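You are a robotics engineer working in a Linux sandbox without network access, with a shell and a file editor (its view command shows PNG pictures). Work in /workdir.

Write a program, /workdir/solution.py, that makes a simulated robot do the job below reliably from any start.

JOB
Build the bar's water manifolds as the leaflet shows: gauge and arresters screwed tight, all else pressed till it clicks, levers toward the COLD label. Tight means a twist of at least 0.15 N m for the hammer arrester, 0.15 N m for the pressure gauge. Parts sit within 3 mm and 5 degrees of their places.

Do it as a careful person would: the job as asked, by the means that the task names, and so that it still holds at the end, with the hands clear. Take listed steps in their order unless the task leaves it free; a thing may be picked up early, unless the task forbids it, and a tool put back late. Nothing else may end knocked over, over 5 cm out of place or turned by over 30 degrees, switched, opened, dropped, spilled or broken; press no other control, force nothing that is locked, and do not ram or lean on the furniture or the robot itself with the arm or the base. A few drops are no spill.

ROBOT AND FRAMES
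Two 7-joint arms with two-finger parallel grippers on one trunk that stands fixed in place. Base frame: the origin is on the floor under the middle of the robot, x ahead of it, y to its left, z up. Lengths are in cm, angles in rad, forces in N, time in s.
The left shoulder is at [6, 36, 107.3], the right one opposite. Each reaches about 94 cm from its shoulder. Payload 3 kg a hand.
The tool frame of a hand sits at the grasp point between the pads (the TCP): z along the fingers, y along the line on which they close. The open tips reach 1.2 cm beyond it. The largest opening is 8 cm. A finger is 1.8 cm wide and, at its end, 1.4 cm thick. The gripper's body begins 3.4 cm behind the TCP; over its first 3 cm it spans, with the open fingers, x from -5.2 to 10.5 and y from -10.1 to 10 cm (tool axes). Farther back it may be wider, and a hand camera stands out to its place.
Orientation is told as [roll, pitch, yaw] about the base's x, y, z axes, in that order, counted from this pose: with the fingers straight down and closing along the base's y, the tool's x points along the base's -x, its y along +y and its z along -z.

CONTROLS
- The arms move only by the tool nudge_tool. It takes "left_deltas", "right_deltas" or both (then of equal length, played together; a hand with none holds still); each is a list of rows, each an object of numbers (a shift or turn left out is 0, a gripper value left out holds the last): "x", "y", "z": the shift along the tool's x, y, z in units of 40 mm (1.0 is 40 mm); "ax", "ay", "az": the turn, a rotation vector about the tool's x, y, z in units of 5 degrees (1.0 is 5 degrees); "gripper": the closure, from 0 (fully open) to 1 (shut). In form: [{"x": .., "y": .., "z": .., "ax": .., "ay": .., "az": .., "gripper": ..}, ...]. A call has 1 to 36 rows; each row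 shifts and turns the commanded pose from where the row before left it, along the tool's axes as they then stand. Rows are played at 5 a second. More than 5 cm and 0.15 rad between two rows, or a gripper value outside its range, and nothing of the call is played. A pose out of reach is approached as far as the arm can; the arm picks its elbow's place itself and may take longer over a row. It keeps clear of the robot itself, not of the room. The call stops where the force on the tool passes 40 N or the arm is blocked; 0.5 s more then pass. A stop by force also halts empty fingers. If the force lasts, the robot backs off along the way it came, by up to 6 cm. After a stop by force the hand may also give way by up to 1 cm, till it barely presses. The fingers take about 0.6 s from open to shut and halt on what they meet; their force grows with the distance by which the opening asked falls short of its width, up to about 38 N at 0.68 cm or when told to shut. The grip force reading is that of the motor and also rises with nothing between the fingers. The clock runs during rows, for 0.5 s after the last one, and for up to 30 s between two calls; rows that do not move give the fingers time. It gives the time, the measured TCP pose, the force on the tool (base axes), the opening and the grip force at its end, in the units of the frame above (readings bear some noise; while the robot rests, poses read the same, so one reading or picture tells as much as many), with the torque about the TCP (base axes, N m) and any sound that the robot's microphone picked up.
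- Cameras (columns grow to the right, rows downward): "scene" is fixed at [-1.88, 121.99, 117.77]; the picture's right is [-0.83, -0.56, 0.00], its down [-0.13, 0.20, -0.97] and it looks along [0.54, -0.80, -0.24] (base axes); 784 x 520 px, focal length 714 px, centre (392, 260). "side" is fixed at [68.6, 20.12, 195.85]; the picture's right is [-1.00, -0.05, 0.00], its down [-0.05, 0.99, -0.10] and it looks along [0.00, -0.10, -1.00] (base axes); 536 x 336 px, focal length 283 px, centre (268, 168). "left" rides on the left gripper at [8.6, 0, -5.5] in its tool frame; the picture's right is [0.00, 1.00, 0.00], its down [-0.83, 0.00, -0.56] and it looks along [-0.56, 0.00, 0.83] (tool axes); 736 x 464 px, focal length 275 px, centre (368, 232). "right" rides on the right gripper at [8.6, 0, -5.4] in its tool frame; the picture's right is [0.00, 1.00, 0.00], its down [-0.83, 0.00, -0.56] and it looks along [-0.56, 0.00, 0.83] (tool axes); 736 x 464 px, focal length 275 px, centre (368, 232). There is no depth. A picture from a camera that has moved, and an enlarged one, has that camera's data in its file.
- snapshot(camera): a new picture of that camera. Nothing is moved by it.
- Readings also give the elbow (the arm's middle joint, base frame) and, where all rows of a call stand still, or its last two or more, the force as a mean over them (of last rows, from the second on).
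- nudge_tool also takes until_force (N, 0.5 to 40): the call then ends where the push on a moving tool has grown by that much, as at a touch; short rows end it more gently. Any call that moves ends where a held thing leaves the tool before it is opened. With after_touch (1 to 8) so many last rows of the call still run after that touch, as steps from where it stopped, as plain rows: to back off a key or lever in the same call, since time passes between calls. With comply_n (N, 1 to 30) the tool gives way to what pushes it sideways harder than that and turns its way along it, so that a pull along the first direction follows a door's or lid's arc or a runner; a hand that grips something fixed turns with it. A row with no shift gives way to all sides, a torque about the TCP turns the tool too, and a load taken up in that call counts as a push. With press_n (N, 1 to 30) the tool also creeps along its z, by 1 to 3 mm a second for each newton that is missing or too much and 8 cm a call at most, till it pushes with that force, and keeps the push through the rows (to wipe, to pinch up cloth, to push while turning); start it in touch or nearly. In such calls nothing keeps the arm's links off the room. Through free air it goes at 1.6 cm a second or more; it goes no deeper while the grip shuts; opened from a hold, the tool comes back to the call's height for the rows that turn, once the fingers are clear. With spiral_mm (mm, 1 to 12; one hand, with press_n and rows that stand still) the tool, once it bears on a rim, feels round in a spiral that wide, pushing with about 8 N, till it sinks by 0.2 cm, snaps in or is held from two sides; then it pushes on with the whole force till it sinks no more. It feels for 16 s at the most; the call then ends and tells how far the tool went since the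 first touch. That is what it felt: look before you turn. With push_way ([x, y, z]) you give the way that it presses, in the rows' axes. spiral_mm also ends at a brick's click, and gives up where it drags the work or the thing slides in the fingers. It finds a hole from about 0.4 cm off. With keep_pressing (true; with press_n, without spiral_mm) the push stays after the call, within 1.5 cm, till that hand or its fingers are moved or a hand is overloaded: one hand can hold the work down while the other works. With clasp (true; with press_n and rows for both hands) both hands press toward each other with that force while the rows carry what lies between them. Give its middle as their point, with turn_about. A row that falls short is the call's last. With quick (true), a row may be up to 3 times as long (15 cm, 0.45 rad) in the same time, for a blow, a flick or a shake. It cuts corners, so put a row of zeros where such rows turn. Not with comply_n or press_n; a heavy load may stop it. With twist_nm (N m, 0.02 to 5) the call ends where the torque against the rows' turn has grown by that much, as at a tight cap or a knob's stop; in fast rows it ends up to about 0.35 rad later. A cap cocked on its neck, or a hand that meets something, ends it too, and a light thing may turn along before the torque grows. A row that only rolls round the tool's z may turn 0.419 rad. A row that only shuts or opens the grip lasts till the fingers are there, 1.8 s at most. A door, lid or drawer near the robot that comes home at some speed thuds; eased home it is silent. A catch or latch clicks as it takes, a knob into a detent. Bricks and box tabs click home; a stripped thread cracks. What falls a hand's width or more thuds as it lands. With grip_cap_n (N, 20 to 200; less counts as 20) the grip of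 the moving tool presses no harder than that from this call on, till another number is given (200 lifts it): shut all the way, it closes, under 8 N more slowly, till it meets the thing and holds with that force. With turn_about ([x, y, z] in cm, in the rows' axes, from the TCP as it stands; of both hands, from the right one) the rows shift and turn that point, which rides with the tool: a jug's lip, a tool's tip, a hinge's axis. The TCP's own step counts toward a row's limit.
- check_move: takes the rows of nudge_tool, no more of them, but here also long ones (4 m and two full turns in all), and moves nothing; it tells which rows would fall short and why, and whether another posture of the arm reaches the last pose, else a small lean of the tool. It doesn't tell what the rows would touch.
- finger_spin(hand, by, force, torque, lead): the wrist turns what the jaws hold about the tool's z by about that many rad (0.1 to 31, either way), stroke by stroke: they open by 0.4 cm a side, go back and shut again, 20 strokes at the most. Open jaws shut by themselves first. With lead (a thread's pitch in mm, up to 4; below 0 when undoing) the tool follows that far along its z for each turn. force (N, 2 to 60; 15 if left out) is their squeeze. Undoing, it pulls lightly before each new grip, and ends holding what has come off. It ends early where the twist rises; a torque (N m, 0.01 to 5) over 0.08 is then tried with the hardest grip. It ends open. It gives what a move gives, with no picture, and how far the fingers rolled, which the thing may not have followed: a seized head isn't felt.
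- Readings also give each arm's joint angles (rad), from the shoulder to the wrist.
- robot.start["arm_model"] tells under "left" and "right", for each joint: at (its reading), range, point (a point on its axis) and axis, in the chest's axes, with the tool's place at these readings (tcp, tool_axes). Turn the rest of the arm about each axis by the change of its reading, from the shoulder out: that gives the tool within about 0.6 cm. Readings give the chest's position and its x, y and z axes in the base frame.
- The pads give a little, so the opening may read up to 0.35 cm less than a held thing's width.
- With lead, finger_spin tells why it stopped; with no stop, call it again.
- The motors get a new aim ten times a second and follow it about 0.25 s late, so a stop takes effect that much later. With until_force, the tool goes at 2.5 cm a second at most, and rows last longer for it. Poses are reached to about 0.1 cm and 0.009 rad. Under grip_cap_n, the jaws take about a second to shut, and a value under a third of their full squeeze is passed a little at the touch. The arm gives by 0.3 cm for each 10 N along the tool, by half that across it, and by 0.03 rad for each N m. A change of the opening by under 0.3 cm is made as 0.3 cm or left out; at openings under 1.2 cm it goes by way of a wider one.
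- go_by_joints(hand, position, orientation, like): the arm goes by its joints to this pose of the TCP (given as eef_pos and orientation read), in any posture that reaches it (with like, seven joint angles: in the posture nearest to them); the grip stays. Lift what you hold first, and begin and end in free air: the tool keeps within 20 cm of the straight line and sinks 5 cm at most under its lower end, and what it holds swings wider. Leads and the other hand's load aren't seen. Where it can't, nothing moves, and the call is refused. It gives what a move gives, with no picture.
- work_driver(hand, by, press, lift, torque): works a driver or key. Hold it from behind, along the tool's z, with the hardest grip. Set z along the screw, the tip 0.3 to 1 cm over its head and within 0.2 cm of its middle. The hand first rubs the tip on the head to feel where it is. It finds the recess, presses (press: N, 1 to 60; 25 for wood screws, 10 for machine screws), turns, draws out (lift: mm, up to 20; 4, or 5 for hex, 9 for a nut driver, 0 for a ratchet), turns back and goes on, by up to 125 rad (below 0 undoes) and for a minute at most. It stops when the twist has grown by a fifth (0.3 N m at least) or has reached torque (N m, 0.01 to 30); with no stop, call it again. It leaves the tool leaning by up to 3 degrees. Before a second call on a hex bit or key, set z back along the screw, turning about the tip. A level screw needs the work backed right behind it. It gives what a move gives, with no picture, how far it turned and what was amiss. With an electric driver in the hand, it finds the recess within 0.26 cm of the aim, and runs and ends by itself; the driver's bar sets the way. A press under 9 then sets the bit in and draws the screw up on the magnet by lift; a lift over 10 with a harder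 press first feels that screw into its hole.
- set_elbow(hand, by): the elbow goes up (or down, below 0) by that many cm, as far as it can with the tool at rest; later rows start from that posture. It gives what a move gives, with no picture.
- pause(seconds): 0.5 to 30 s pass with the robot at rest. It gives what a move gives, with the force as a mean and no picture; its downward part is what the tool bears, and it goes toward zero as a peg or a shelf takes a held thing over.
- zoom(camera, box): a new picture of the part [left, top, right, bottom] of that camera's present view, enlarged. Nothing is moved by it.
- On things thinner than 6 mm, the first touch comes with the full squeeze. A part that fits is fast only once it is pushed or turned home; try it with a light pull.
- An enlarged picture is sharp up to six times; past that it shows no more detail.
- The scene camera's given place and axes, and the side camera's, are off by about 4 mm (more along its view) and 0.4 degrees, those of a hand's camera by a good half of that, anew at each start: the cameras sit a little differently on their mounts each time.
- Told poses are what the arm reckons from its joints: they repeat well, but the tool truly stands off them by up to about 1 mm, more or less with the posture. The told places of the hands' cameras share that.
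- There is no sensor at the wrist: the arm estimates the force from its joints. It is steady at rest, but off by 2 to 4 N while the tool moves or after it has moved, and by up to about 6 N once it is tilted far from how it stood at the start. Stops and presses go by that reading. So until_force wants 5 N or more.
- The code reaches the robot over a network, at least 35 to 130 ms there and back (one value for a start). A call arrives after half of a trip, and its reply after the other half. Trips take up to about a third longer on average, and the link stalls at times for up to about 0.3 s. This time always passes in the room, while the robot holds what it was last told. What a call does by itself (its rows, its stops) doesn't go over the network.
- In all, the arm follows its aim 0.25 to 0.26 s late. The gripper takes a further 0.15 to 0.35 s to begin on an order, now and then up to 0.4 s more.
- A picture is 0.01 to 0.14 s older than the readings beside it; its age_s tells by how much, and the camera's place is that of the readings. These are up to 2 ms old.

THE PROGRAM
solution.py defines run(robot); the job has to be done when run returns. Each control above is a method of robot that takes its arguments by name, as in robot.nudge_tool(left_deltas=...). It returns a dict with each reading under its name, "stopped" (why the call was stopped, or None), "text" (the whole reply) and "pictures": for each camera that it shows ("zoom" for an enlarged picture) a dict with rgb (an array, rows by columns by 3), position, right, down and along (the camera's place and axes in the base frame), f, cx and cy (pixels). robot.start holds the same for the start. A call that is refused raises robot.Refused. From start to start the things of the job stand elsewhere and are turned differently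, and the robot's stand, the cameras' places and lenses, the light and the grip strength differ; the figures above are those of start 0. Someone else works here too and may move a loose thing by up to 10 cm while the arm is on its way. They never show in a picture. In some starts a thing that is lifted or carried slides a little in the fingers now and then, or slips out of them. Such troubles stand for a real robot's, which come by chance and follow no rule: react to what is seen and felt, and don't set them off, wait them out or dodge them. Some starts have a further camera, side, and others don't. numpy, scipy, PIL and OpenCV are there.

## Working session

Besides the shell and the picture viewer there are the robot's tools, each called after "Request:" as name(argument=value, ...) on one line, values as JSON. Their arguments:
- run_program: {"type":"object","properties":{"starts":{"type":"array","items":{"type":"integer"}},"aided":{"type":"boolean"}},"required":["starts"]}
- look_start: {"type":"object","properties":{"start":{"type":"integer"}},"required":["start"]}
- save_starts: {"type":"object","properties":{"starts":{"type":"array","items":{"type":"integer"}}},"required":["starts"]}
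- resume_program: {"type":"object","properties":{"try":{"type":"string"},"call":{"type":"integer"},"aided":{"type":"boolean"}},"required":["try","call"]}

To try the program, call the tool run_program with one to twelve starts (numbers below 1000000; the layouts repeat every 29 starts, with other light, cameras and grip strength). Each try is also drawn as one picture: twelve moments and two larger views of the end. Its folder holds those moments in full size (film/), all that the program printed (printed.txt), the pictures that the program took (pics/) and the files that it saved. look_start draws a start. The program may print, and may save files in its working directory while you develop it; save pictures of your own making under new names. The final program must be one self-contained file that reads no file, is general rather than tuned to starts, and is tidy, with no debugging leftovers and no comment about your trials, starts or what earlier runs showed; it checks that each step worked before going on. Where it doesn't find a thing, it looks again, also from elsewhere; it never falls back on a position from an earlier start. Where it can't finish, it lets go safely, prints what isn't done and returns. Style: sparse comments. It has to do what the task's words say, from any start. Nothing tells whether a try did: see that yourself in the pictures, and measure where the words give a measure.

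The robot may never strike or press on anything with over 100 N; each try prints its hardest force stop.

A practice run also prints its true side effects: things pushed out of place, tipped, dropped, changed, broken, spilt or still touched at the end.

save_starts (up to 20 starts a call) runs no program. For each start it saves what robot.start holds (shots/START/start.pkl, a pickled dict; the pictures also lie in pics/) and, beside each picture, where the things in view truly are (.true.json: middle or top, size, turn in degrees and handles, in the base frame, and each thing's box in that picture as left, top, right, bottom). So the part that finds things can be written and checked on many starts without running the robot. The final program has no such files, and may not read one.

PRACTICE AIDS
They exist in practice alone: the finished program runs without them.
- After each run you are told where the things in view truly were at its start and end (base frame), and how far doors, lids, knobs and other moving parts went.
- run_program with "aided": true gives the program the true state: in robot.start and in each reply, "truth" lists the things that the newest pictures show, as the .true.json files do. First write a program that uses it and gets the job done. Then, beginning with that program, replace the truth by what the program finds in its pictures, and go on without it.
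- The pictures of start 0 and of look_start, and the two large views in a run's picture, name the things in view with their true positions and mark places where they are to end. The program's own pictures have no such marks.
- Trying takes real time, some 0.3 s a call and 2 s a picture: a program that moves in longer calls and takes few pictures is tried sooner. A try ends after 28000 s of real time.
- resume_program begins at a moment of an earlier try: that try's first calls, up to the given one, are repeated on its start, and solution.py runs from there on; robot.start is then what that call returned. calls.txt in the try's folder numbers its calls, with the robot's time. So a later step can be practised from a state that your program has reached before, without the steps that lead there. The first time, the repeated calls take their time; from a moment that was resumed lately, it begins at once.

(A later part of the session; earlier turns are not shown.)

Request:
run_program(starts=[58,59,60,61,62,63,64,65,66,67,68,69], aided=true)

```text
start 58: the program ran to its end; ended at 1373 s after 530 calls; force stops 0; side effects: none; picture: runs/036_start58/film.png
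truly, at the start (base frame, cm): manifold board middle [78.4, 3.1, 75.3], turned -87.0 degrees; hot manifold middle [94.2, 37.9, 75.8], turned -3.0 degrees; hot valve middle [60.2, 33.0, 75.1], turned -156.0 degrees; pipe stub middle [80.7, -24.0, 79.0], turned -115.0 degrees; hot valve middle [71.8, 28.6, 75.1], turned 70.0 degrees; pipe stub middle [72.7, -26.8, 79.0], turned -115.0 degrees; hot valve middle [80.0, 29.0, 75.1], turned -178.0 degrees; pipe stub middle [75.6, -34.8, 79.0], turned -115.0 degrees; hammer arrester middle [62.7, -17.4, 75.3], turned -77.0 degrees; cold manifold middle [61.9, 9.1, 77.3], turned 97.0 degrees; cold valve middle [79.7, 60.0, 75.1], turned -48.0 degrees; pipe stub middle [75.3, -21.4, 79.0], turned -115.0 degrees; cold valve middle [65.3, 43.4, 75.1], turned -98.0 degrees; pipe stub middle [78.1, -29.4, 79.0], turned -115.0 degrees; cold valve middle [90.1, 50.1, 75.1], turned 59.0 degrees; pipe stub middle [70.1, -32.2, 79.0], turned -115.0 degrees
truly, at the end (base frame, cm): manifold board middle [64.8, 3.5, 75.3], turned -85.0 degrees; hot manifold middle [69.1, 0.6, 79.1], turned -85.0 degrees; hot valve middle [68.1, 3.8, 83.4], turned -84.0 degrees; pipe stub middle [68.8, 3.9, 88.6], turned -115.0 degrees; hot valve middle [68.6, -1.6, 83.4], turned -86.0 degrees; pipe stub middle [69.2, -1.6, 88.6], turned -121.0 degrees; hot valve middle [67.7, 9.3, 83.4], turned -85.0 degrees; pipe stub middle [68.4, 9.4, 88.6], turned -115.0 degrees; hammer arrester middle [69.8, -8.3, 84.5], turned 85.0 degrees; cold manifold middle [60.8, 3.2, 79.1], turned -85.0 degrees; cold valve middle [60.2, 3.1, 83.4], turned -83.0 degrees; pipe stub middle [60.3, 8.6, 88.6], turned -115.0 degrees; cold valve middle [59.7, 8.6, 83.4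], turned -83.0 degrees; pipe stub middle [61.3, -2.3, 88.6], turned -115.0 degrees; cold valve middle [60.7, -2.4, 83.4], turned -85.0 degrees; pipe stub middle [60.8, 3.1, 88.6], turned -115.0 degrees
49: the cold manifold has to go the other way round
144: the gauge slipped out of the right hand
528: Both manifolds are built.
calls 528 clock 1373 real 1296 cpu 55

start 59: the program ran to its end; ended at 1202 s after 464 calls; force stops 0; side effects: none; picture: runs/036_start59/film.png
truly, at the start (base frame, cm): manifold board middle [68.2, 12.7, 75.3], turned -92.0 degrees; hot manifold middle [82.4, 44.5, 75.8], turned -3.0 degrees; hot valve middle [66.0, 46.0, 75.1], turned -22.0 degrees; pipe stub middle [84.6, -13.8, 79.0], turned -98.0 degrees; hot valve middle [47.2, 12.9, 75.1], turned 110.0 degrees; pipe stub middle [77.9, -18.9, 79.0], turned -98.0 degrees; hot valve middle [74.4, 58.0, 75.1], turned -9.0 degrees; pipe stub middle [83.0, -25.7, 79.0], turned -98.0 degrees; hammer arrester middle [68.8, -12.8, 75.3], turned 135.0 degrees; cold manifold middle [54.7, 13.6, 77.3], turned -91.0 degrees; cold valve middle [54.8, 35.7, 75.1], turned -19.0 degrees; pipe stub middle [78.7, -13.0, 79.0], turned -98.0 degrees; cold valve middle [83.0, 30.2, 75.1], turned -50.0 degrees; pipe stub middle [83.8, -19.7, 79.0], turned -98.0 degrees; cold valve middle [61.7, 56.6, 75.1], turned 0.0 degrees; pipe stub middle [77.1, -24.9, 79.0], turned -98.0 degrees
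truly, at the end (base frame, cm): manifold board middle [56.6, 11.2, 75.3], turned -85.0 degrees; hot manifold middle [60.9, 8.3, 79.1], turned -85.0 degrees; hot valve middle [60.5, 6.0, 83.4], turned -84.0 degrees; pipe stub middle [60.1, 17.1, 88.6], turned -100.0 degrees; hot valve middle [59.5, 17.0, 83.4], turned -85.0 degrees; pipe stub middle [61.1, 6.1, 88.6], turned -100.0 degrees; hot valve middle [60.0, 11.5, 83.4], turned -86.0 degrees; pipe stub middle [60.7, 11.6, 88.6], turned -100.0 degrees; hammer arrester middle [61.7, -0.6, 84.5], turned -82.0 degrees; cold manifold middle [52.7, 10.9, 79.1], turned -85.0 degrees; cold valve middle [52.5, 5.3, 83.4], turned -84.0 degrees; pipe stub middle [52.7, 10.9, 88.6], turned -100.0 degrees; cold valve middle [52.0, 10.8, 83.4], turned -86.0 degrees; pipe stub middle [52.2, 16.3, 88.6], turned -100.0 degrees; cold valve middle [51.6, 16.3, 83.4], turned -84.0 degrees; pipe stub middle [53.1, 5.4, 88.6], turned -100.0 degrees
462: Both manifolds are built.
calls 462 clock 1202 real 1144 cpu 48

start 60: the program ran to its end; ended at 1220 s after 463 calls; force stops 0; side effects: none; picture: runs/036_start60/film.png
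truly, at the start (base frame, cm): manifold board middle [67.7, -6.0, 75.3], turned -85.0 degrees; hot manifold middle [78.3, 35.0, 75.8], turned -129.0 degrees; hot valve middle [62.0, 19.1, 75.1], turned 62.0 degrees; pipe stub middle [72.1, -34.1, 79.0], turned -85.0 degrees; hot valve middle [84.3, 1.3, 75.1], turned -130.0 degrees; pipe stub middle [66.7, -40.7, 79.0], turned -85.0 degrees; hot valve middle [48.0, 19.7, 75.1], turned -168.0 degrees; pipe stub middle [73.2, -46.1, 79.0], turned -85.0 degrees; hammer arrester middle [50.1, -25.7, 75.3], turned -29.0 degrees; cold manifold middle [49.4, -5.4, 77.3], turned -92.0 degrees; cold valve middle [72.7, 19.8, 75.1], turned -90.0 degrees; pipe stub middle [66.1, -34.7, 79.0], turned -85.0 degrees; cold valve middle [52.9, 29.5, 75.1], turned -32.0 degrees; pipe stub middle [72.7, -40.1, 79.0], turned -85.0 degrees; cold valve middle [56.7, 37.6, 75.1], turned -76.0 degrees; pipe stub middle [67.2, -46.6, 79.0], turned -85.0 degrees
truly, at the end (base frame, cm): manifold board middle [67.5, -6.0, 75.3], turned -86.0 degrees; hot manifold middle [71.7, -9.0, 79.1], turned -86.0 degrees; hot valve middle [71.2, -11.3, 83.4], turned -85.0 degrees; pipe stub middle [71.1, -0.2, 88.6], turned -87.0 degrees; hot valve middle [70.5, -0.3, 83.4], turned -88.0 degrees; pipe stub middle [71.8, -11.2, 88.6], turned -87.0 degrees; hot valve middle [70.8, -5.8, 83.4], turned -87.0 degrees; pipe stub middle [71.5, -5.7, 88.6], turned -87.0 degrees; hammer arrester middle [72.3, -17.9, 84.5], turned -54.0 degrees; cold manifold middle [63.5, -6.3, 79.1], turned -86.0 degrees; cold valve middle [63.2, -11.8, 83.4], turned -85.0 degrees; pipe stub middle [63.5, -6.2, 88.6], turned -71.0 degrees; cold valve middle [62.9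, -6.3, 83.4], turned -86.0 degrees; pipe stub middle [63.8, -11.8, 88.6], turned -86.0 degrees; cold valve middle [62.5, -0.8, 83.4], turned -87.0 degrees; pipe stub middle [63.1, -0.8, 88.6], turned -86.0 degrees
461: Both manifolds are built.
calls 461 clock 1220 real 1152 cpu 48

start 61: the program ran to its end; ended at 1263 s after 469 calls; force stops 0; side effects: none; picture: runs/036_start61/film.png
truly, at the start (base frame, cm): manifold board middle [70.5, -5.7, 75.3], turned -88.0 degrees; hot manifold middle [86.0, 33.5, 75.8], turned -54.0 degrees; hot valve middle [85.8, -7.2, 75.1], turned 20.0 degrees; pipe stub middle [82.5, -33.4, 79.0], turned -70.0 degrees; hot valve middle [49.5, -6.6, 75.1], turned -41.0 degrees; pipe stub middle [78.9, -41.0, 79.0], turned -70.0 degrees; hot valve middle [61.4, 26.3, 75.1], turned 27.0 degrees; pipe stub middle [86.5, -44.7, 79.0], turned -70.0 degrees; hammer arrester middle [64.4, -34.3, 75.3], turned -49.0 degrees; cold manifold middle [56.3, -6.5, 77.3], turned -89.0 degrees; cold valve middle [50.9, 24.7, 75.1], turned 160.0 degrees; pipe stub middle [76.8, -35.4, 79.0], turned -70.0 degrees; cold valve middle [60.5, 17.5, 75.1], turned 81.0 degrees; pipe stub middle [84.5, -39.0, 79.0], turned -70.0 degrees; cold valve middle [53.6, 37.8, 75.1], turned 78.0 degrees; pipe stub middle [80.9, -46.7, 79.0], turned -70.0 degrees
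truly, at the end (base frame, cm): manifold board middle [70.5, -5.7, 75.3], turned -89.0 degrees; hot manifold middle [74.6, -8.9, 79.1], turned -89.0 degrees; hot valve middle [73.8, -0.1, 83.4], turned -90.0 degrees; pipe stub middle [74.6, -11.1, 88.6], turned -74.0 degrees; hot valve middle [73.9, -5.7, 83.4], turned -88.0 degrees; pipe stub middle [74.5, -5.7, 88.6], turned -74.0 degrees; hot valve middle [74.0, -11.2, 83.4], turned -90.0 degrees; pipe stub middle [74.4, -0.1, 88.6], turned -74.0 degrees; hammer arrester middle [66.7, -18.0, 84.5], turned -90.0 degrees; cold manifold middle [66.5, -5.8, 79.1], turned -89.0 degrees; cold valve middle [65.8, -0.3, 83.4], turned -90.0 degrees; pipe stub middle [66.6, -11.3, 88.6], turned -75.0 degrees; cold valve middle [66.0, -11.3, 83.4], turned -89.0 degrees; pipe stub middle [66.5, -5.8, 88.6], turned -74.0 degrees; cold valve middle [65.9, -5.8, 83.4], turned -89.0 degrees; pipe stub middle [66.4, -0.3, 88.6], turned -74.0 degrees
467: Both manifolds are built.
calls 467 clock 1262 real 1194 cpu 48

start 62: the program ran to its end; ended at 1268 s after 495 calls; force stops 0; side effects: none; picture: runs/036_start62/film.png
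truly, at the start (base frame, cm): manifold board middle [69.8, 4.3, 75.3], turned -90.0 degrees; hot manifold middle [82.0, 44.4, 75.8], turned 92.0 degrees; hot valve middle [57.8, 28.0, 75.1], turned 50.0 degrees; pipe stub middle [81.7, -25.3, 79.0], turned -116.0 degrees; hot valve middle [66.4, 48.0, 75.1], turned 67.0 degrees; pipe stub middle [73.7, -28.1, 79.0], turned -116.0 degrees; hot valve middle [72.7, 37.0, 75.1], turned -97.0 degrees; pipe stub middle [76.5, -36.1, 79.0], turned -116.0 degrees; hammer arrester middle [50.0, -14.5, 75.3], turned -115.0 degrees; cold manifold middle [51.7, 7.5, 77.3], turned -100.0 degrees; cold valve middle [76.9, 28.2, 75.1], turned 83.0 degrees; pipe stub middle [76.3, -22.7, 79.0], turned -116.0 degrees; cold valve middle [52.0, 44.1, 75.1], turned 26.0 degrees; pipe stub middle [79.1, -30.7, 79.0], turned -116.0 degrees; cold valve middle [52.5, 35.8, 75.1], turned 75.0 degrees; pipe stub middle [71.1, -33.5, 79.0], turned -116.0 degrees
truly, at the end (base frame, cm): manifold board middle [60.2, 0.9, 75.3], turned -83.0 degrees; hot manifold middle [64.6, -1.9, 79.1], turned -83.0 degrees; hot valve middle [63.5, 1.3, 83.4], turned -80.0 degrees; pipe stub middle [63.5, 6.9, 88.6], turned -113.0 degrees; hot valve middle [64.2, -4.2, 83.4], turned -80.0 degrees; pipe stub middle [64.1, 1.4, 88.6], turned -98.0 degrees; hot valve middle [62.9, 6.8, 83.4], turned -82.0 degrees; pipe stub middle [64.8, -4.1, 88.6], turned -113.0 degrees; hammer arrester middle [57.7, -11.8, 84.5], turned -65.0 degrees; cold manifold middle [56.2, 0.3, 79.1], turned -83.0 degrees; cold valve middle [56.3, -5.2, 83.4], turned -80.0 degrees; pipe stub middle [55.5, 5.8, 88.6], turned -113.0 degrees; cold valve middle [55.6, 0.3, 83.4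], turned -84.0 degrees; pipe stub middle [56.2, 0.3, 88.6], turned -113.0 degrees; cold valve middle [54.9, 5.7, 83.4], turned -82.0 degrees; pipe stub middle [56.9, -5.1, 88.6], turned -113.0 degrees
493: Both manifolds are built.
calls 493 clock 1268 real 1198 cpu 57

start 63: the program ran to its end; ended at 1300 s after 497 calls; force stops 0; side effects: none; picture: runs/036_start63/film.png
truly, at the start (base frame, cm): manifold board middle [73.6, 9.8, 75.3], turned -85.0 degrees; hot manifold middle [89.5, 47.1, 75.8], turned -14.0 degrees; hot valve middle [61.9, 36.9, 75.1], turned 121.0 degrees; pipe stub middle [79.3, -15.8, 79.0], turned -77.0 degrees; hot valve middle [91.9, 30.2, 75.1], turned -137.0 degrees; pipe stub middle [74.8, -23.0, 79.0], turned -77.0 degrees; hot valve middle [70.4, 44.3, 75.1], turned 82.0 degrees; pipe stub middle [82.0, -27.5, 79.0], turned -77.0 degrees; hammer arrester middle [64.5, -33.8, 75.3], turned -136.0 degrees; cold manifold middle [58.3, 6.8, 77.3], turned -96.0 degrees; cold valve middle [50.6, 27.7, 75.1], turned 64.0 degrees; pipe stub middle [73.5, -17.2, 79.0], turned -77.0 degrees; cold valve middle [61.8, 44.7, 75.1], turned -53.0 degrees; pipe stub middle [80.7, -21.7, 79.0], turned -77.0 degrees; cold valve middle [56.3, 59.9, 75.1], turned -114.0 degrees; pipe stub middle [76.2, -28.9, 79.0], turned -77.0 degrees
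truly, at the end (base frame, cm): manifold board middle [55.2, 10.6, 75.3], turned -85.0 degrees; hot manifold middle [59.5, 7.7, 79.1], turned -85.0 degrees; hot valve middle [58.6, 10.9, 83.4], turned -84.0 degrees; pipe stub middle [58.7, 16.4, 88.6], turned -71.0 degrees; hot valve middle [59.1, 5.4, 83.4], turned -83.0 degrees; pipe stub middle [59.7, 5.5, 88.6], turned -70.0 degrees; hot valve middle [58.1, 16.4, 83.4], turned -86.0 degrees; pipe stub middle [59.3, 10.9, 88.6], turned -70.0 degrees; hammer arrester middle [52.3, -1.9, 84.5], turned -71.0 degrees; cold manifold middle [51.3, 10.3, 79.1], turned -85.0 degrees; cold valve middle [50.2, 15.7, 83.4], turned -84.0 degrees; pipe stub middle [51.3, 10.3, 88.6], turned -55.0 degrees; cold valve middle [50.6, 10.2, 83.4], turned -84.0 degrees; pipe stub middle [50.8, 15.7, 88.6], turned -71.0 degrees; cold valve middle [51.1, 4.7, 83.4], turned -83.0 degrees; pipe stub middle [51.7, 4.8, 88.6], turned -71.0 degrees
495: Both manifolds are built.
calls 495 clock 1300 real 1247 cpu 49

start 64: the program ran to its end; ended at 1382 s after 547 calls; force stops 0; side effects: none; picture: runs/036_start64/film.png
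truly, at the start (base frame, cm): manifold board middle [73.4, -6.1, 75.3], turned -91.0 degrees; hot manifold middle [68.4, 32.0, 75.8], turned -88.0 degrees; hot valve middle [47.8, 1.5, 75.1], turned -68.0 degrees; pipe stub middle [72.1, -31.2, 79.0], turned -91.0 degrees; hot valve middle [52.9, 13.0, 75.1], turned -13.0 degrees; pipe stub middle [66.0, -37.1, 79.0], turned -91.0 degrees; hot valve middle [53.4, 34.5, 75.1], turned 7.0 degrees; pipe stub middle [71.9, -43.2, 79.0], turned -91.0 degrees; hammer arrester middle [89.2, -35.4, 75.3], turned 1.0 degrees; cold manifold middle [59.5, -6.7, 77.3], turned 89.0 degrees; cold valve middle [51.7, 45.2, 75.1], turned 59.0 degrees; pipe stub middle [66.1, -31.1, 79.0], turned -91.0 degrees; cold valve middle [84.4, 28.0, 75.1], turned -93.0 degrees; pipe stub middle [72.0, -37.2, 79.0], turned -91.0 degrees; cold valve middle [53.8, 25.0, 75.1], turned 129.0 degrees; pipe stub middle [65.9, -43.1, 79.0], turned -91.0 degrees
truly, at the end (base frame, cm): manifold board middle [67.8, -4.2, 75.3], turned -91.0 degrees; hot manifold middle [71.7, -7.4, 79.1], turned -91.0 degrees; hot valve middle [71.2, 1.3, 83.4], turned -89.0 degrees; pipe stub middle [71.9, 1.3, 88.6], turned -75.0 degrees; hot valve middle [71.1, -9.7, 83.4], turned -89.0 degrees; pipe stub middle [71.7, -9.7, 88.6], turned -90.0 degrees; hot valve middle [71.2, -4.2, 83.4], turned -89.0 degrees; pipe stub middle [71.8, -4.2, 88.6], turned -90.0 degrees; hammer arrester middle [63.6, -16.3, 84.5], turned 38.0 degrees; cold manifold middle [63.8, -4.1, 79.1], turned -91.0 degrees; cold valve middle [63.2, 1.4, 83.4], turned -92.0 degrees; pipe stub middle [63.8, 1.4, 88.6], turned -91.0 degrees; cold valve middle [63.1, -9.6, 83.4], turned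 -89.0 degrees; pipe stub middle [63.8, -4.1, 88.6], turned -91.0 degrees; cold valve middle [63.1, -4.1, 83.4], turned -90.0 degrees; pipe stub middle [63.7, -9.6, 88.6], turned -91.0 degrees
52: the cold manifold has to go the other way round
150: the arrester slipped out of the right hand
181: the arrester slipped out of the right hand
198: the arrester can't go there as things now stand
212: the arrester slipped out of the right hand
545: Both manifolds are built.
calls 545 clock 1382 real 1279 cpu 69

start 65: the program ran to its end; ended at 1309 s after 491 calls; force stops 0; side effects: none; picture: runs/036_start65/film.png
truly, at the start (base frame, cm): manifold board middle [72.2, -3.7, 75.3], turned -90.0 degrees; hot manifold middle [83.5, 24.5, 75.8], turned 175.0 degrees; hot valve middle [64.5, 24.1, 75.1], turned 138.0 degrees; pipe stub middle [75.9, -29.6, 79.0], turned -80.0 degrees; hot valve middle [49.8, 23.5, 75.1], turned -74.0 degrees; pipe stub middle [71.1, -36.6, 79.0], turned -80.0 degrees; hot valve middle [50.1, 30.2, 75.1], turned -102.0 degrees; pipe stub middle [78.1, -41.4, 79.0], turned -80.0 degrees; hammer arrester middle [86.5, -26.1, 75.3], turned 103.0 degrees; cold manifold middle [54.8, -9.3, 77.3], turned 86.0 degrees; cold valve middle [53.5, 10.1, 75.1], turned 85.0 degrees; pipe stub middle [70.0, -30.7, 79.0], turned -80.0 degrees; cold valve middle [50.1, 43.4, 75.1], turned -59.0 degrees; pipe stub middle [77.0, -35.5, 79.0], turned -80.0 degrees; cold valve middle [61.5, 36.6, 75.1], turned 143.0 degrees; pipe stub middle [72.2, -42.5, 79.0], turned -80.0 degrees
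truly, at the end (base frame, cm): manifold board middle [64.4, -3.5, 75.3], turned -86.0 degrees; hot manifold middle [68.6, -6.5, 79.1], turned -86.0 degrees; hot valve middle [67.5, 2.2, 83.4], turned -85.0 degrees; pipe stub middle [68.4, -3.2, 88.6], turned -86.0 degrees; hot valve middle [67.8, -3.3, 83.4], turned -85.0 degrees; pipe stub middle [68.8, -8.7, 88.6], turned -86.0 degrees; hot valve middle [68.2, -8.7, 83.4], turned -87.0 degrees; pipe stub middle [68.1, 2.3, 88.6], turned -86.0 degrees; hammer arrester middle [61.3, -15.9, 84.5], turned -55.0 degrees; cold manifold middle [60.5, -3.7, 79.1], turned -86.0 degrees; cold valve middle [60.2, -9.3, 83.4], turned -85.0 degrees; pipe stub middle [60.1, 1.8, 88.6], turned -86.0 degrees; cold valve middle [59.8, -3.8, 83.4], turned -86.0 degrees; pipe stub middle [60.8, -9.2, 88.6], turned -87.0 degrees; cold valve middle [59.5, 1.7, 83.4], turned -85.0 degrees; pipe stub middle [60.5, -3.7, 88.6], turned -86.0 degrees
66: the cold manifold has to go the other way round
489: Both manifolds are built.
calls 489 clock 1309 real 1197 cpu 56

start 66: the program ran to its end; ended at 1371 s after 517 calls; force stops 0; side effects: none; picture: runs/036_start66/film.png
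truly, at the start (base frame, cm): manifold board middle [73.2, 14.9, 75.3], turned -86.0 degrees; hot manifold middle [65.5, 58.3, 75.8], turned 95.0 degrees; hot valve middle [90.8, 44.0, 75.1], turned 48.0 degrees; pipe stub middle [87.6, -15.7, 79.0], turned -115.0 degrees; hot valve middle [80.3, 52.1, 75.1], turned 17.0 degrees; pipe stub middle [79.7, -18.6, 79.0], turned -115.0 degrees; hot valve middle [54.4, 52.5, 75.1], turned -62.0 degrees; pipe stub middle [82.6, -26.6, 79.0], turned -115.0 degrees; hammer arrester middle [60.0, -1.0, 75.3], turned 90.0 degrees; cold manifold middle [51.7, 9.8, 77.3], turned -81.0 degrees; cold valve middle [55.7, 67.5, 75.1], turned 64.0 degrees; pipe stub middle [82.2, -13.2, 79.0], turned -115.0 degrees; cold valve middle [75.1, 42.2, 75.1], turned -136.0 degrees; pipe stub middle [85.1, -21.1, 79.0], turned -115.0 degrees; cold valve middle [52.2, 44.9, 75.1], turned -90.0 degrees; pipe stub middle [77.2, -24.1, 79.0], turned -115.0 degrees
truly, at the end (base frame, cm): manifold board middle [53.7, 12.6, 75.3], turned -95.0 degrees; hot manifold middle [57.4, 9.0, 79.1], turned -95.0 degrees; hot valve middle [56.6, 6.8, 83.4], turned -94.0 degrees; pipe stub middle [58.1, 17.8, 88.6], turned -124.0 degrees; hot valve middle [57.0, 12.3, 83.4], turned -94.0 degrees; pipe stub middle [57.7, 12.3, 88.6], turned -109.0 degrees; hot valve middle [57.5, 17.8, 83.4], turned -94.0 degrees; pipe stub middle [57.2, 6.8, 88.6], turned -110.0 degrees; hammer arrester middle [56.6, 0.1, 84.5], turned 54.0 degrees; cold manifold middle [49.7, 12.9, 79.1], turned -95.0 degrees; cold valve middle [49.5, 18.5, 83.4], turned -96.0 degrees; pipe stub middle [50.1, 18.4, 88.6], turned -110.0 degrees; cold valve middle [49.1, 13.0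, 83.4], turned -94.0 degrees; pipe stub middle [49.3, 7.4, 88.6], turned -110.0 degrees; cold valve middle [48.6, 7.5, 83.4], turned -93.0 degrees; pipe stub middle [49.7, 12.9, 88.6], turned -110.0 degrees
121: the arrester slipped out of the left hand
282: the fingers did not get down beside the cold valve
515: Both manifolds are built.
calls 515 clock 1371 real 1274 cpu 59

start 67: the program ran to its end; ended at 1419 s after 559 calls; force stops 0; side effects: none; picture: runs/036_start67/film.png
truly, at the start (base frame, cm): manifold board middle [70.0, 5.0, 75.3], turned -90.0 degrees; hot manifold middle [93.3, 44.2, 75.8], turned -47.0 degrees; hot valve middle [67.6, 54.9, 75.1], turned -171.0 degrees; pipe stub middle [78.5, -24.2, 79.0], turned -53.0 degrees; hot valve middle [62.1, 42.4, 75.1], turned 81.0 degrees; pipe stub middle [77.4, -32.6, 79.0], turned -53.0 degrees; hot valve middle [47.6, 12.9, 75.1], turned 102.0 degrees; pipe stub middle [85.8, -33.7, 79.0], turned -53.0 degrees; hammer arrester middle [86.7, -5.5, 75.3], turned -86.0 degrees; cold manifold middle [51.9, -7.5, 77.3], turned 69.0 degrees; cold valve middle [86.6, 9.3, 75.1], turned 142.0 degrees; pipe stub middle [73.8, -27.8, 79.0], turned -53.0 degrees; cold valve middle [55.6, 50.5, 75.1], turned -135.0 degrees; pipe stub middle [82.2, -28.9, 79.0], turned -53.0 degrees; cold valve middle [75.8, 30.5, 75.1], turned -156.0 degrees; pipe stub middle [81.0, -37.3, 79.0], turned -53.0 degrees
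truly, at the end (base frame, cm): manifold board middle [64.0, 1.4, 75.3], turned -85.0 degrees; hot manifold middle [68.3, -1.5, 79.1], turned -86.0 degrees; hot valve middle [67.4, 1.7, 83.4], turned -84.0 degrees; pipe stub middle [67.6, 7.2, 88.6], turned -55.0 degrees; hot valve middle [67.0, 7.2, 83.4], turned -87.0 degrees; pipe stub middle [68.0, 1.7, 88.6], turned -56.0 degrees; hot valve middle [67.9, -3.8, 83.4], turned -84.0 degrees; pipe stub middle [68.6, -3.8, 88.6], turned -55.0 degrees; hammer arrester middle [69.0, -10.4, 84.5], turned -71.0 degrees; cold manifold middle [60.1, 1.1, 79.1], turned -86.0 degrees; cold valve middle [59.9, -4.5, 83.4], turned -85.0 degrees; pipe stub middle [60.5, -4.4, 88.6], turned -56.0 degrees; cold valve middle [59.0, 6.5, 83.4], turned -84.0 degrees; pipe stub middle [59.7, 6.6, 88.6], turned -55.0 degrees; cold valve middle [59.4, 1.0, 83.4], turned -85.0 degrees; pipe stub middle [60.1, 1.1, 88.6], turned -55.0 degrees
42: the arrester can't go there as things now stand
76: the cold manifold slipped out of the right hand
106: the cold manifold has to go the other way round
312: the cold valve slipped out of the left hand
557: Both manifolds are built.
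calls 557 clock 1418 real 1349 cpu 69

start 68: the program ran to its end; ended at 479 s after 193 calls; force stops 0; side effects: none; picture: runs/036_start68/film.png
truly, at the start (base frame, cm): manifold board middle [72.6, 5.1, 75.3], turned 85.0 degrees; hot manifold middle [79.9, 38.1, 75.8], turned 111.0 degrees; hot valve middle [48.4, 23.8, 75.1], turned 78.0 degrees; pipe stub middle [79.6, -24.8, 79.0], turned -87.0 degrees; hot valve middle [63.4, 35.3, 75.1], turned 51.0 degrees; pipe stub middle [73.9, -31.1, 79.0], turned -87.0 degrees; hot valve middle [47.2, 37.6, 75.1], turned 91.0 degrees; pipe stub middle [80.2, -36.8, 79.0], turned -87.0 degrees; hammer arrester middle [47.5, -22.3, 75.3], turned 19.0 degrees; cold manifold middle [55.7, 0.5, 77.3], turned -81.0 degrees; cold valve middle [56.1, 24.2, 75.1], turned -139.0 degrees; pipe stub middle [73.6, -25.1, 79.0], turned -87.0 degrees; cold valve middle [60.0, 52.0, 75.1], turned -115.0 degrees; pipe stub middle [79.9, -30.8, 79.0], turned -87.0 degrees; cold valve middle [50.9, 44.5, 75.1], turned 26.0 degrees; pipe stub middle [74.2, -37.1, 79.0], turned -87.0 degrees
truly, at the end (base frame, cm): manifold board middle [61.0, 1.5, 75.3], turned 89.0 degrees; hot manifold middle [57.1, 4.8, 79.1], turned 89.0 degrees; hot valve middle [48.4, 23.8, 75.1], turned 78.0 degrees; pipe stub middle [79.6, -24.8, 79.0], turned -87.0 degrees; hot valve middle [63.4, 35.3, 75.1], turned 51.0 degrees; pipe stub middle [73.9, -31.1, 79.0], turned -87.0 degrees; hot valve middle [47.2, 37.6, 75.1], turned 91.0 degrees; pipe stub middle [80.2, -36.8, 79.0], turned -87.0 degrees; hammer arrester middle [76.0, 34.0, 78.1], turned 99.0 degrees; cold manifold middle [65.0, 1.4, 79.1], turned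 89.0 degrees; cold valve middle [57.8, 27.7, 77.0], turned -15.0 degrees; pipe stub middle [73.6, -25.1, 79.0], turned -87.0 degrees; cold valve middle [60.0, 52.0, 75.1], turned -115.0 degrees; pipe stub middle [79.9, -30.8, 79.0], turned -87.0 degrees; cold valve middle [50.9, 44.5, 75.1], turned 26.0 degrees; pipe stub middle [74.2, -37.1, 79.0], turned -87.0 degrees
33: the cold manifold has been moved
118: the fingers did not get down beside the arrester
153: the fingers did not get down beside the arrester
159: the fingers did not get down beside the arrester
scene_of(others), move)
                      ~~~^^^^^^^^^^^^^^^^^^^^^^^^^^^^^^^^^^^^^^^^^^^^^^^^^^^^^^^^^^^^^^^^^^^^^^^^^^^^^^^^^^^^^
  File "solution.py", line 2100, in fit
    r = _fit(*a, **k); _S.setdefault('fits', []).append('%.2fx%d' % r[1:]); return r
  File "solution.py", line 338, in fit
    w = weights(found)
  File "solution.py", line 330, in weights
    return np.concatenate([f[3] * min(1, 60 / (len(f[3]) + 1)) / f[4] ** 2 for f in found])
           ~~~~~~~~~~~~~~^^^^^^^^^^^^^^^^^^^^^^^^^^^^^^^^^^^^^^^^^^^^^^^^^^^^^^^^^^^^^^^^^^
ValueError: need at least one array to concatenate

187: need at least one array to concatenate
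191: Not done: 1 x arrester not fitted; 1 x gauge not fitted; 3 x cold valve not fitted; 3 x cold stub not fitted; 3 x hot valve not fitted; 3 x hot stub not fitted
calls 191 clock 479 real 468 cpu 41

start 69: the program ran to its end; ended at 1345 s after 492 calls; force stops 0; side effects: none; picture: runs/036_start69/film.png
truly, at the start (base frame, cm): manifold board middle [71.9, 4.7, 75.3], turned 90.0 degrees; hot manifold middle [78.0, 38.0, 77.3], turned -90.0 degrees; hot valve middle [60.5, 29.1, 75.1], turned -169.0 degrees; pipe stub middle [86.2, -23.9, 79.0], turned -96.0 degrees; hot valve middle [87.4, 20.1, 75.1], turned 43.0 degrees; pipe stub middle [79.7, -29.3, 79.0], turned -96.0 degrees; hot valve middle [50.7, 30.2, 75.1], turned 168.0 degrees; pipe stub middle [85.0, -35.8, 79.0], turned -96.0 degrees; hammer arrester middle [59.8, -19.7, 75.3], turned 96.0 degrees; cold manifold middle [57.0, 4.5, 77.3], turned -81.0 degrees; cold valve middle [65.1, 37.7, 75.1], turned 108.0 degrees; pipe stub middle [80.3, -23.3, 79.0], turned -96.0 degrees; cold valve middle [59.1, 45.5, 75.1], turned 19.0 degrees; pipe stub middle [85.6, -29.9, 79.0], turned -96.0 degrees; cold valve middle [87.3, 46.5, 75.1], turned 116.0 degrees; pipe stub middle [79.1, -35.2, 79.0], turned -96.0 degrees
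truly, at the end (base frame, cm): manifold board middle [60.2, 4.6, 75.3], turned 87.0 degrees; hot manifold middle [56.4, 8.1, 79.1], turned 87.0 degrees; hot valve middle [56.8, 4.8, 83.4], turned 86.0 degrees; pipe stub middle [56.2, 4.8, 88.6], turned -93.0 degrees; hot valve middle [57.1, 10.3, 83.4], turned 89.0 degrees; pipe stub middle [56.5, 10.3, 88.6], turned -93.0 degrees; hot valve middle [56.5, -0.7, 83.4], turned 88.0 degrees; pipe stub middle [55.9, -0.6, 88.6], turned -92.0 degrees; hammer arrester middle [64.8, 16.6, 84.5], turned 64.0 degrees; cold manifold middle [64.2, 4.4, 79.1], turned 87.0 degrees; cold valve middle [64.6, -1.1, 83.4], turned 87.0 degrees; pipe stub middle [64.2, 4.4, 88.6], turned -93.0 degrees; cold valve middle [64.8, 4.4, 83.4], turned 88.0 degrees; pipe stub middle [63.9, -1.1, 88.6], turned -93.0 degrees; cold valve middle [65.1, 9.9, 83.4], turned 88.0 degrees; pipe stub middle [64.5, 9.9, 88.6], turned -93.0 degrees
145: something is in the way under the arrester
149: something is in the way under the arrester
153: something is in the way under the arrester
157: something is in the way under the arrester
490: Both manifolds are built.
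calls 490 clock 1344 real 1286 cpu 52
```

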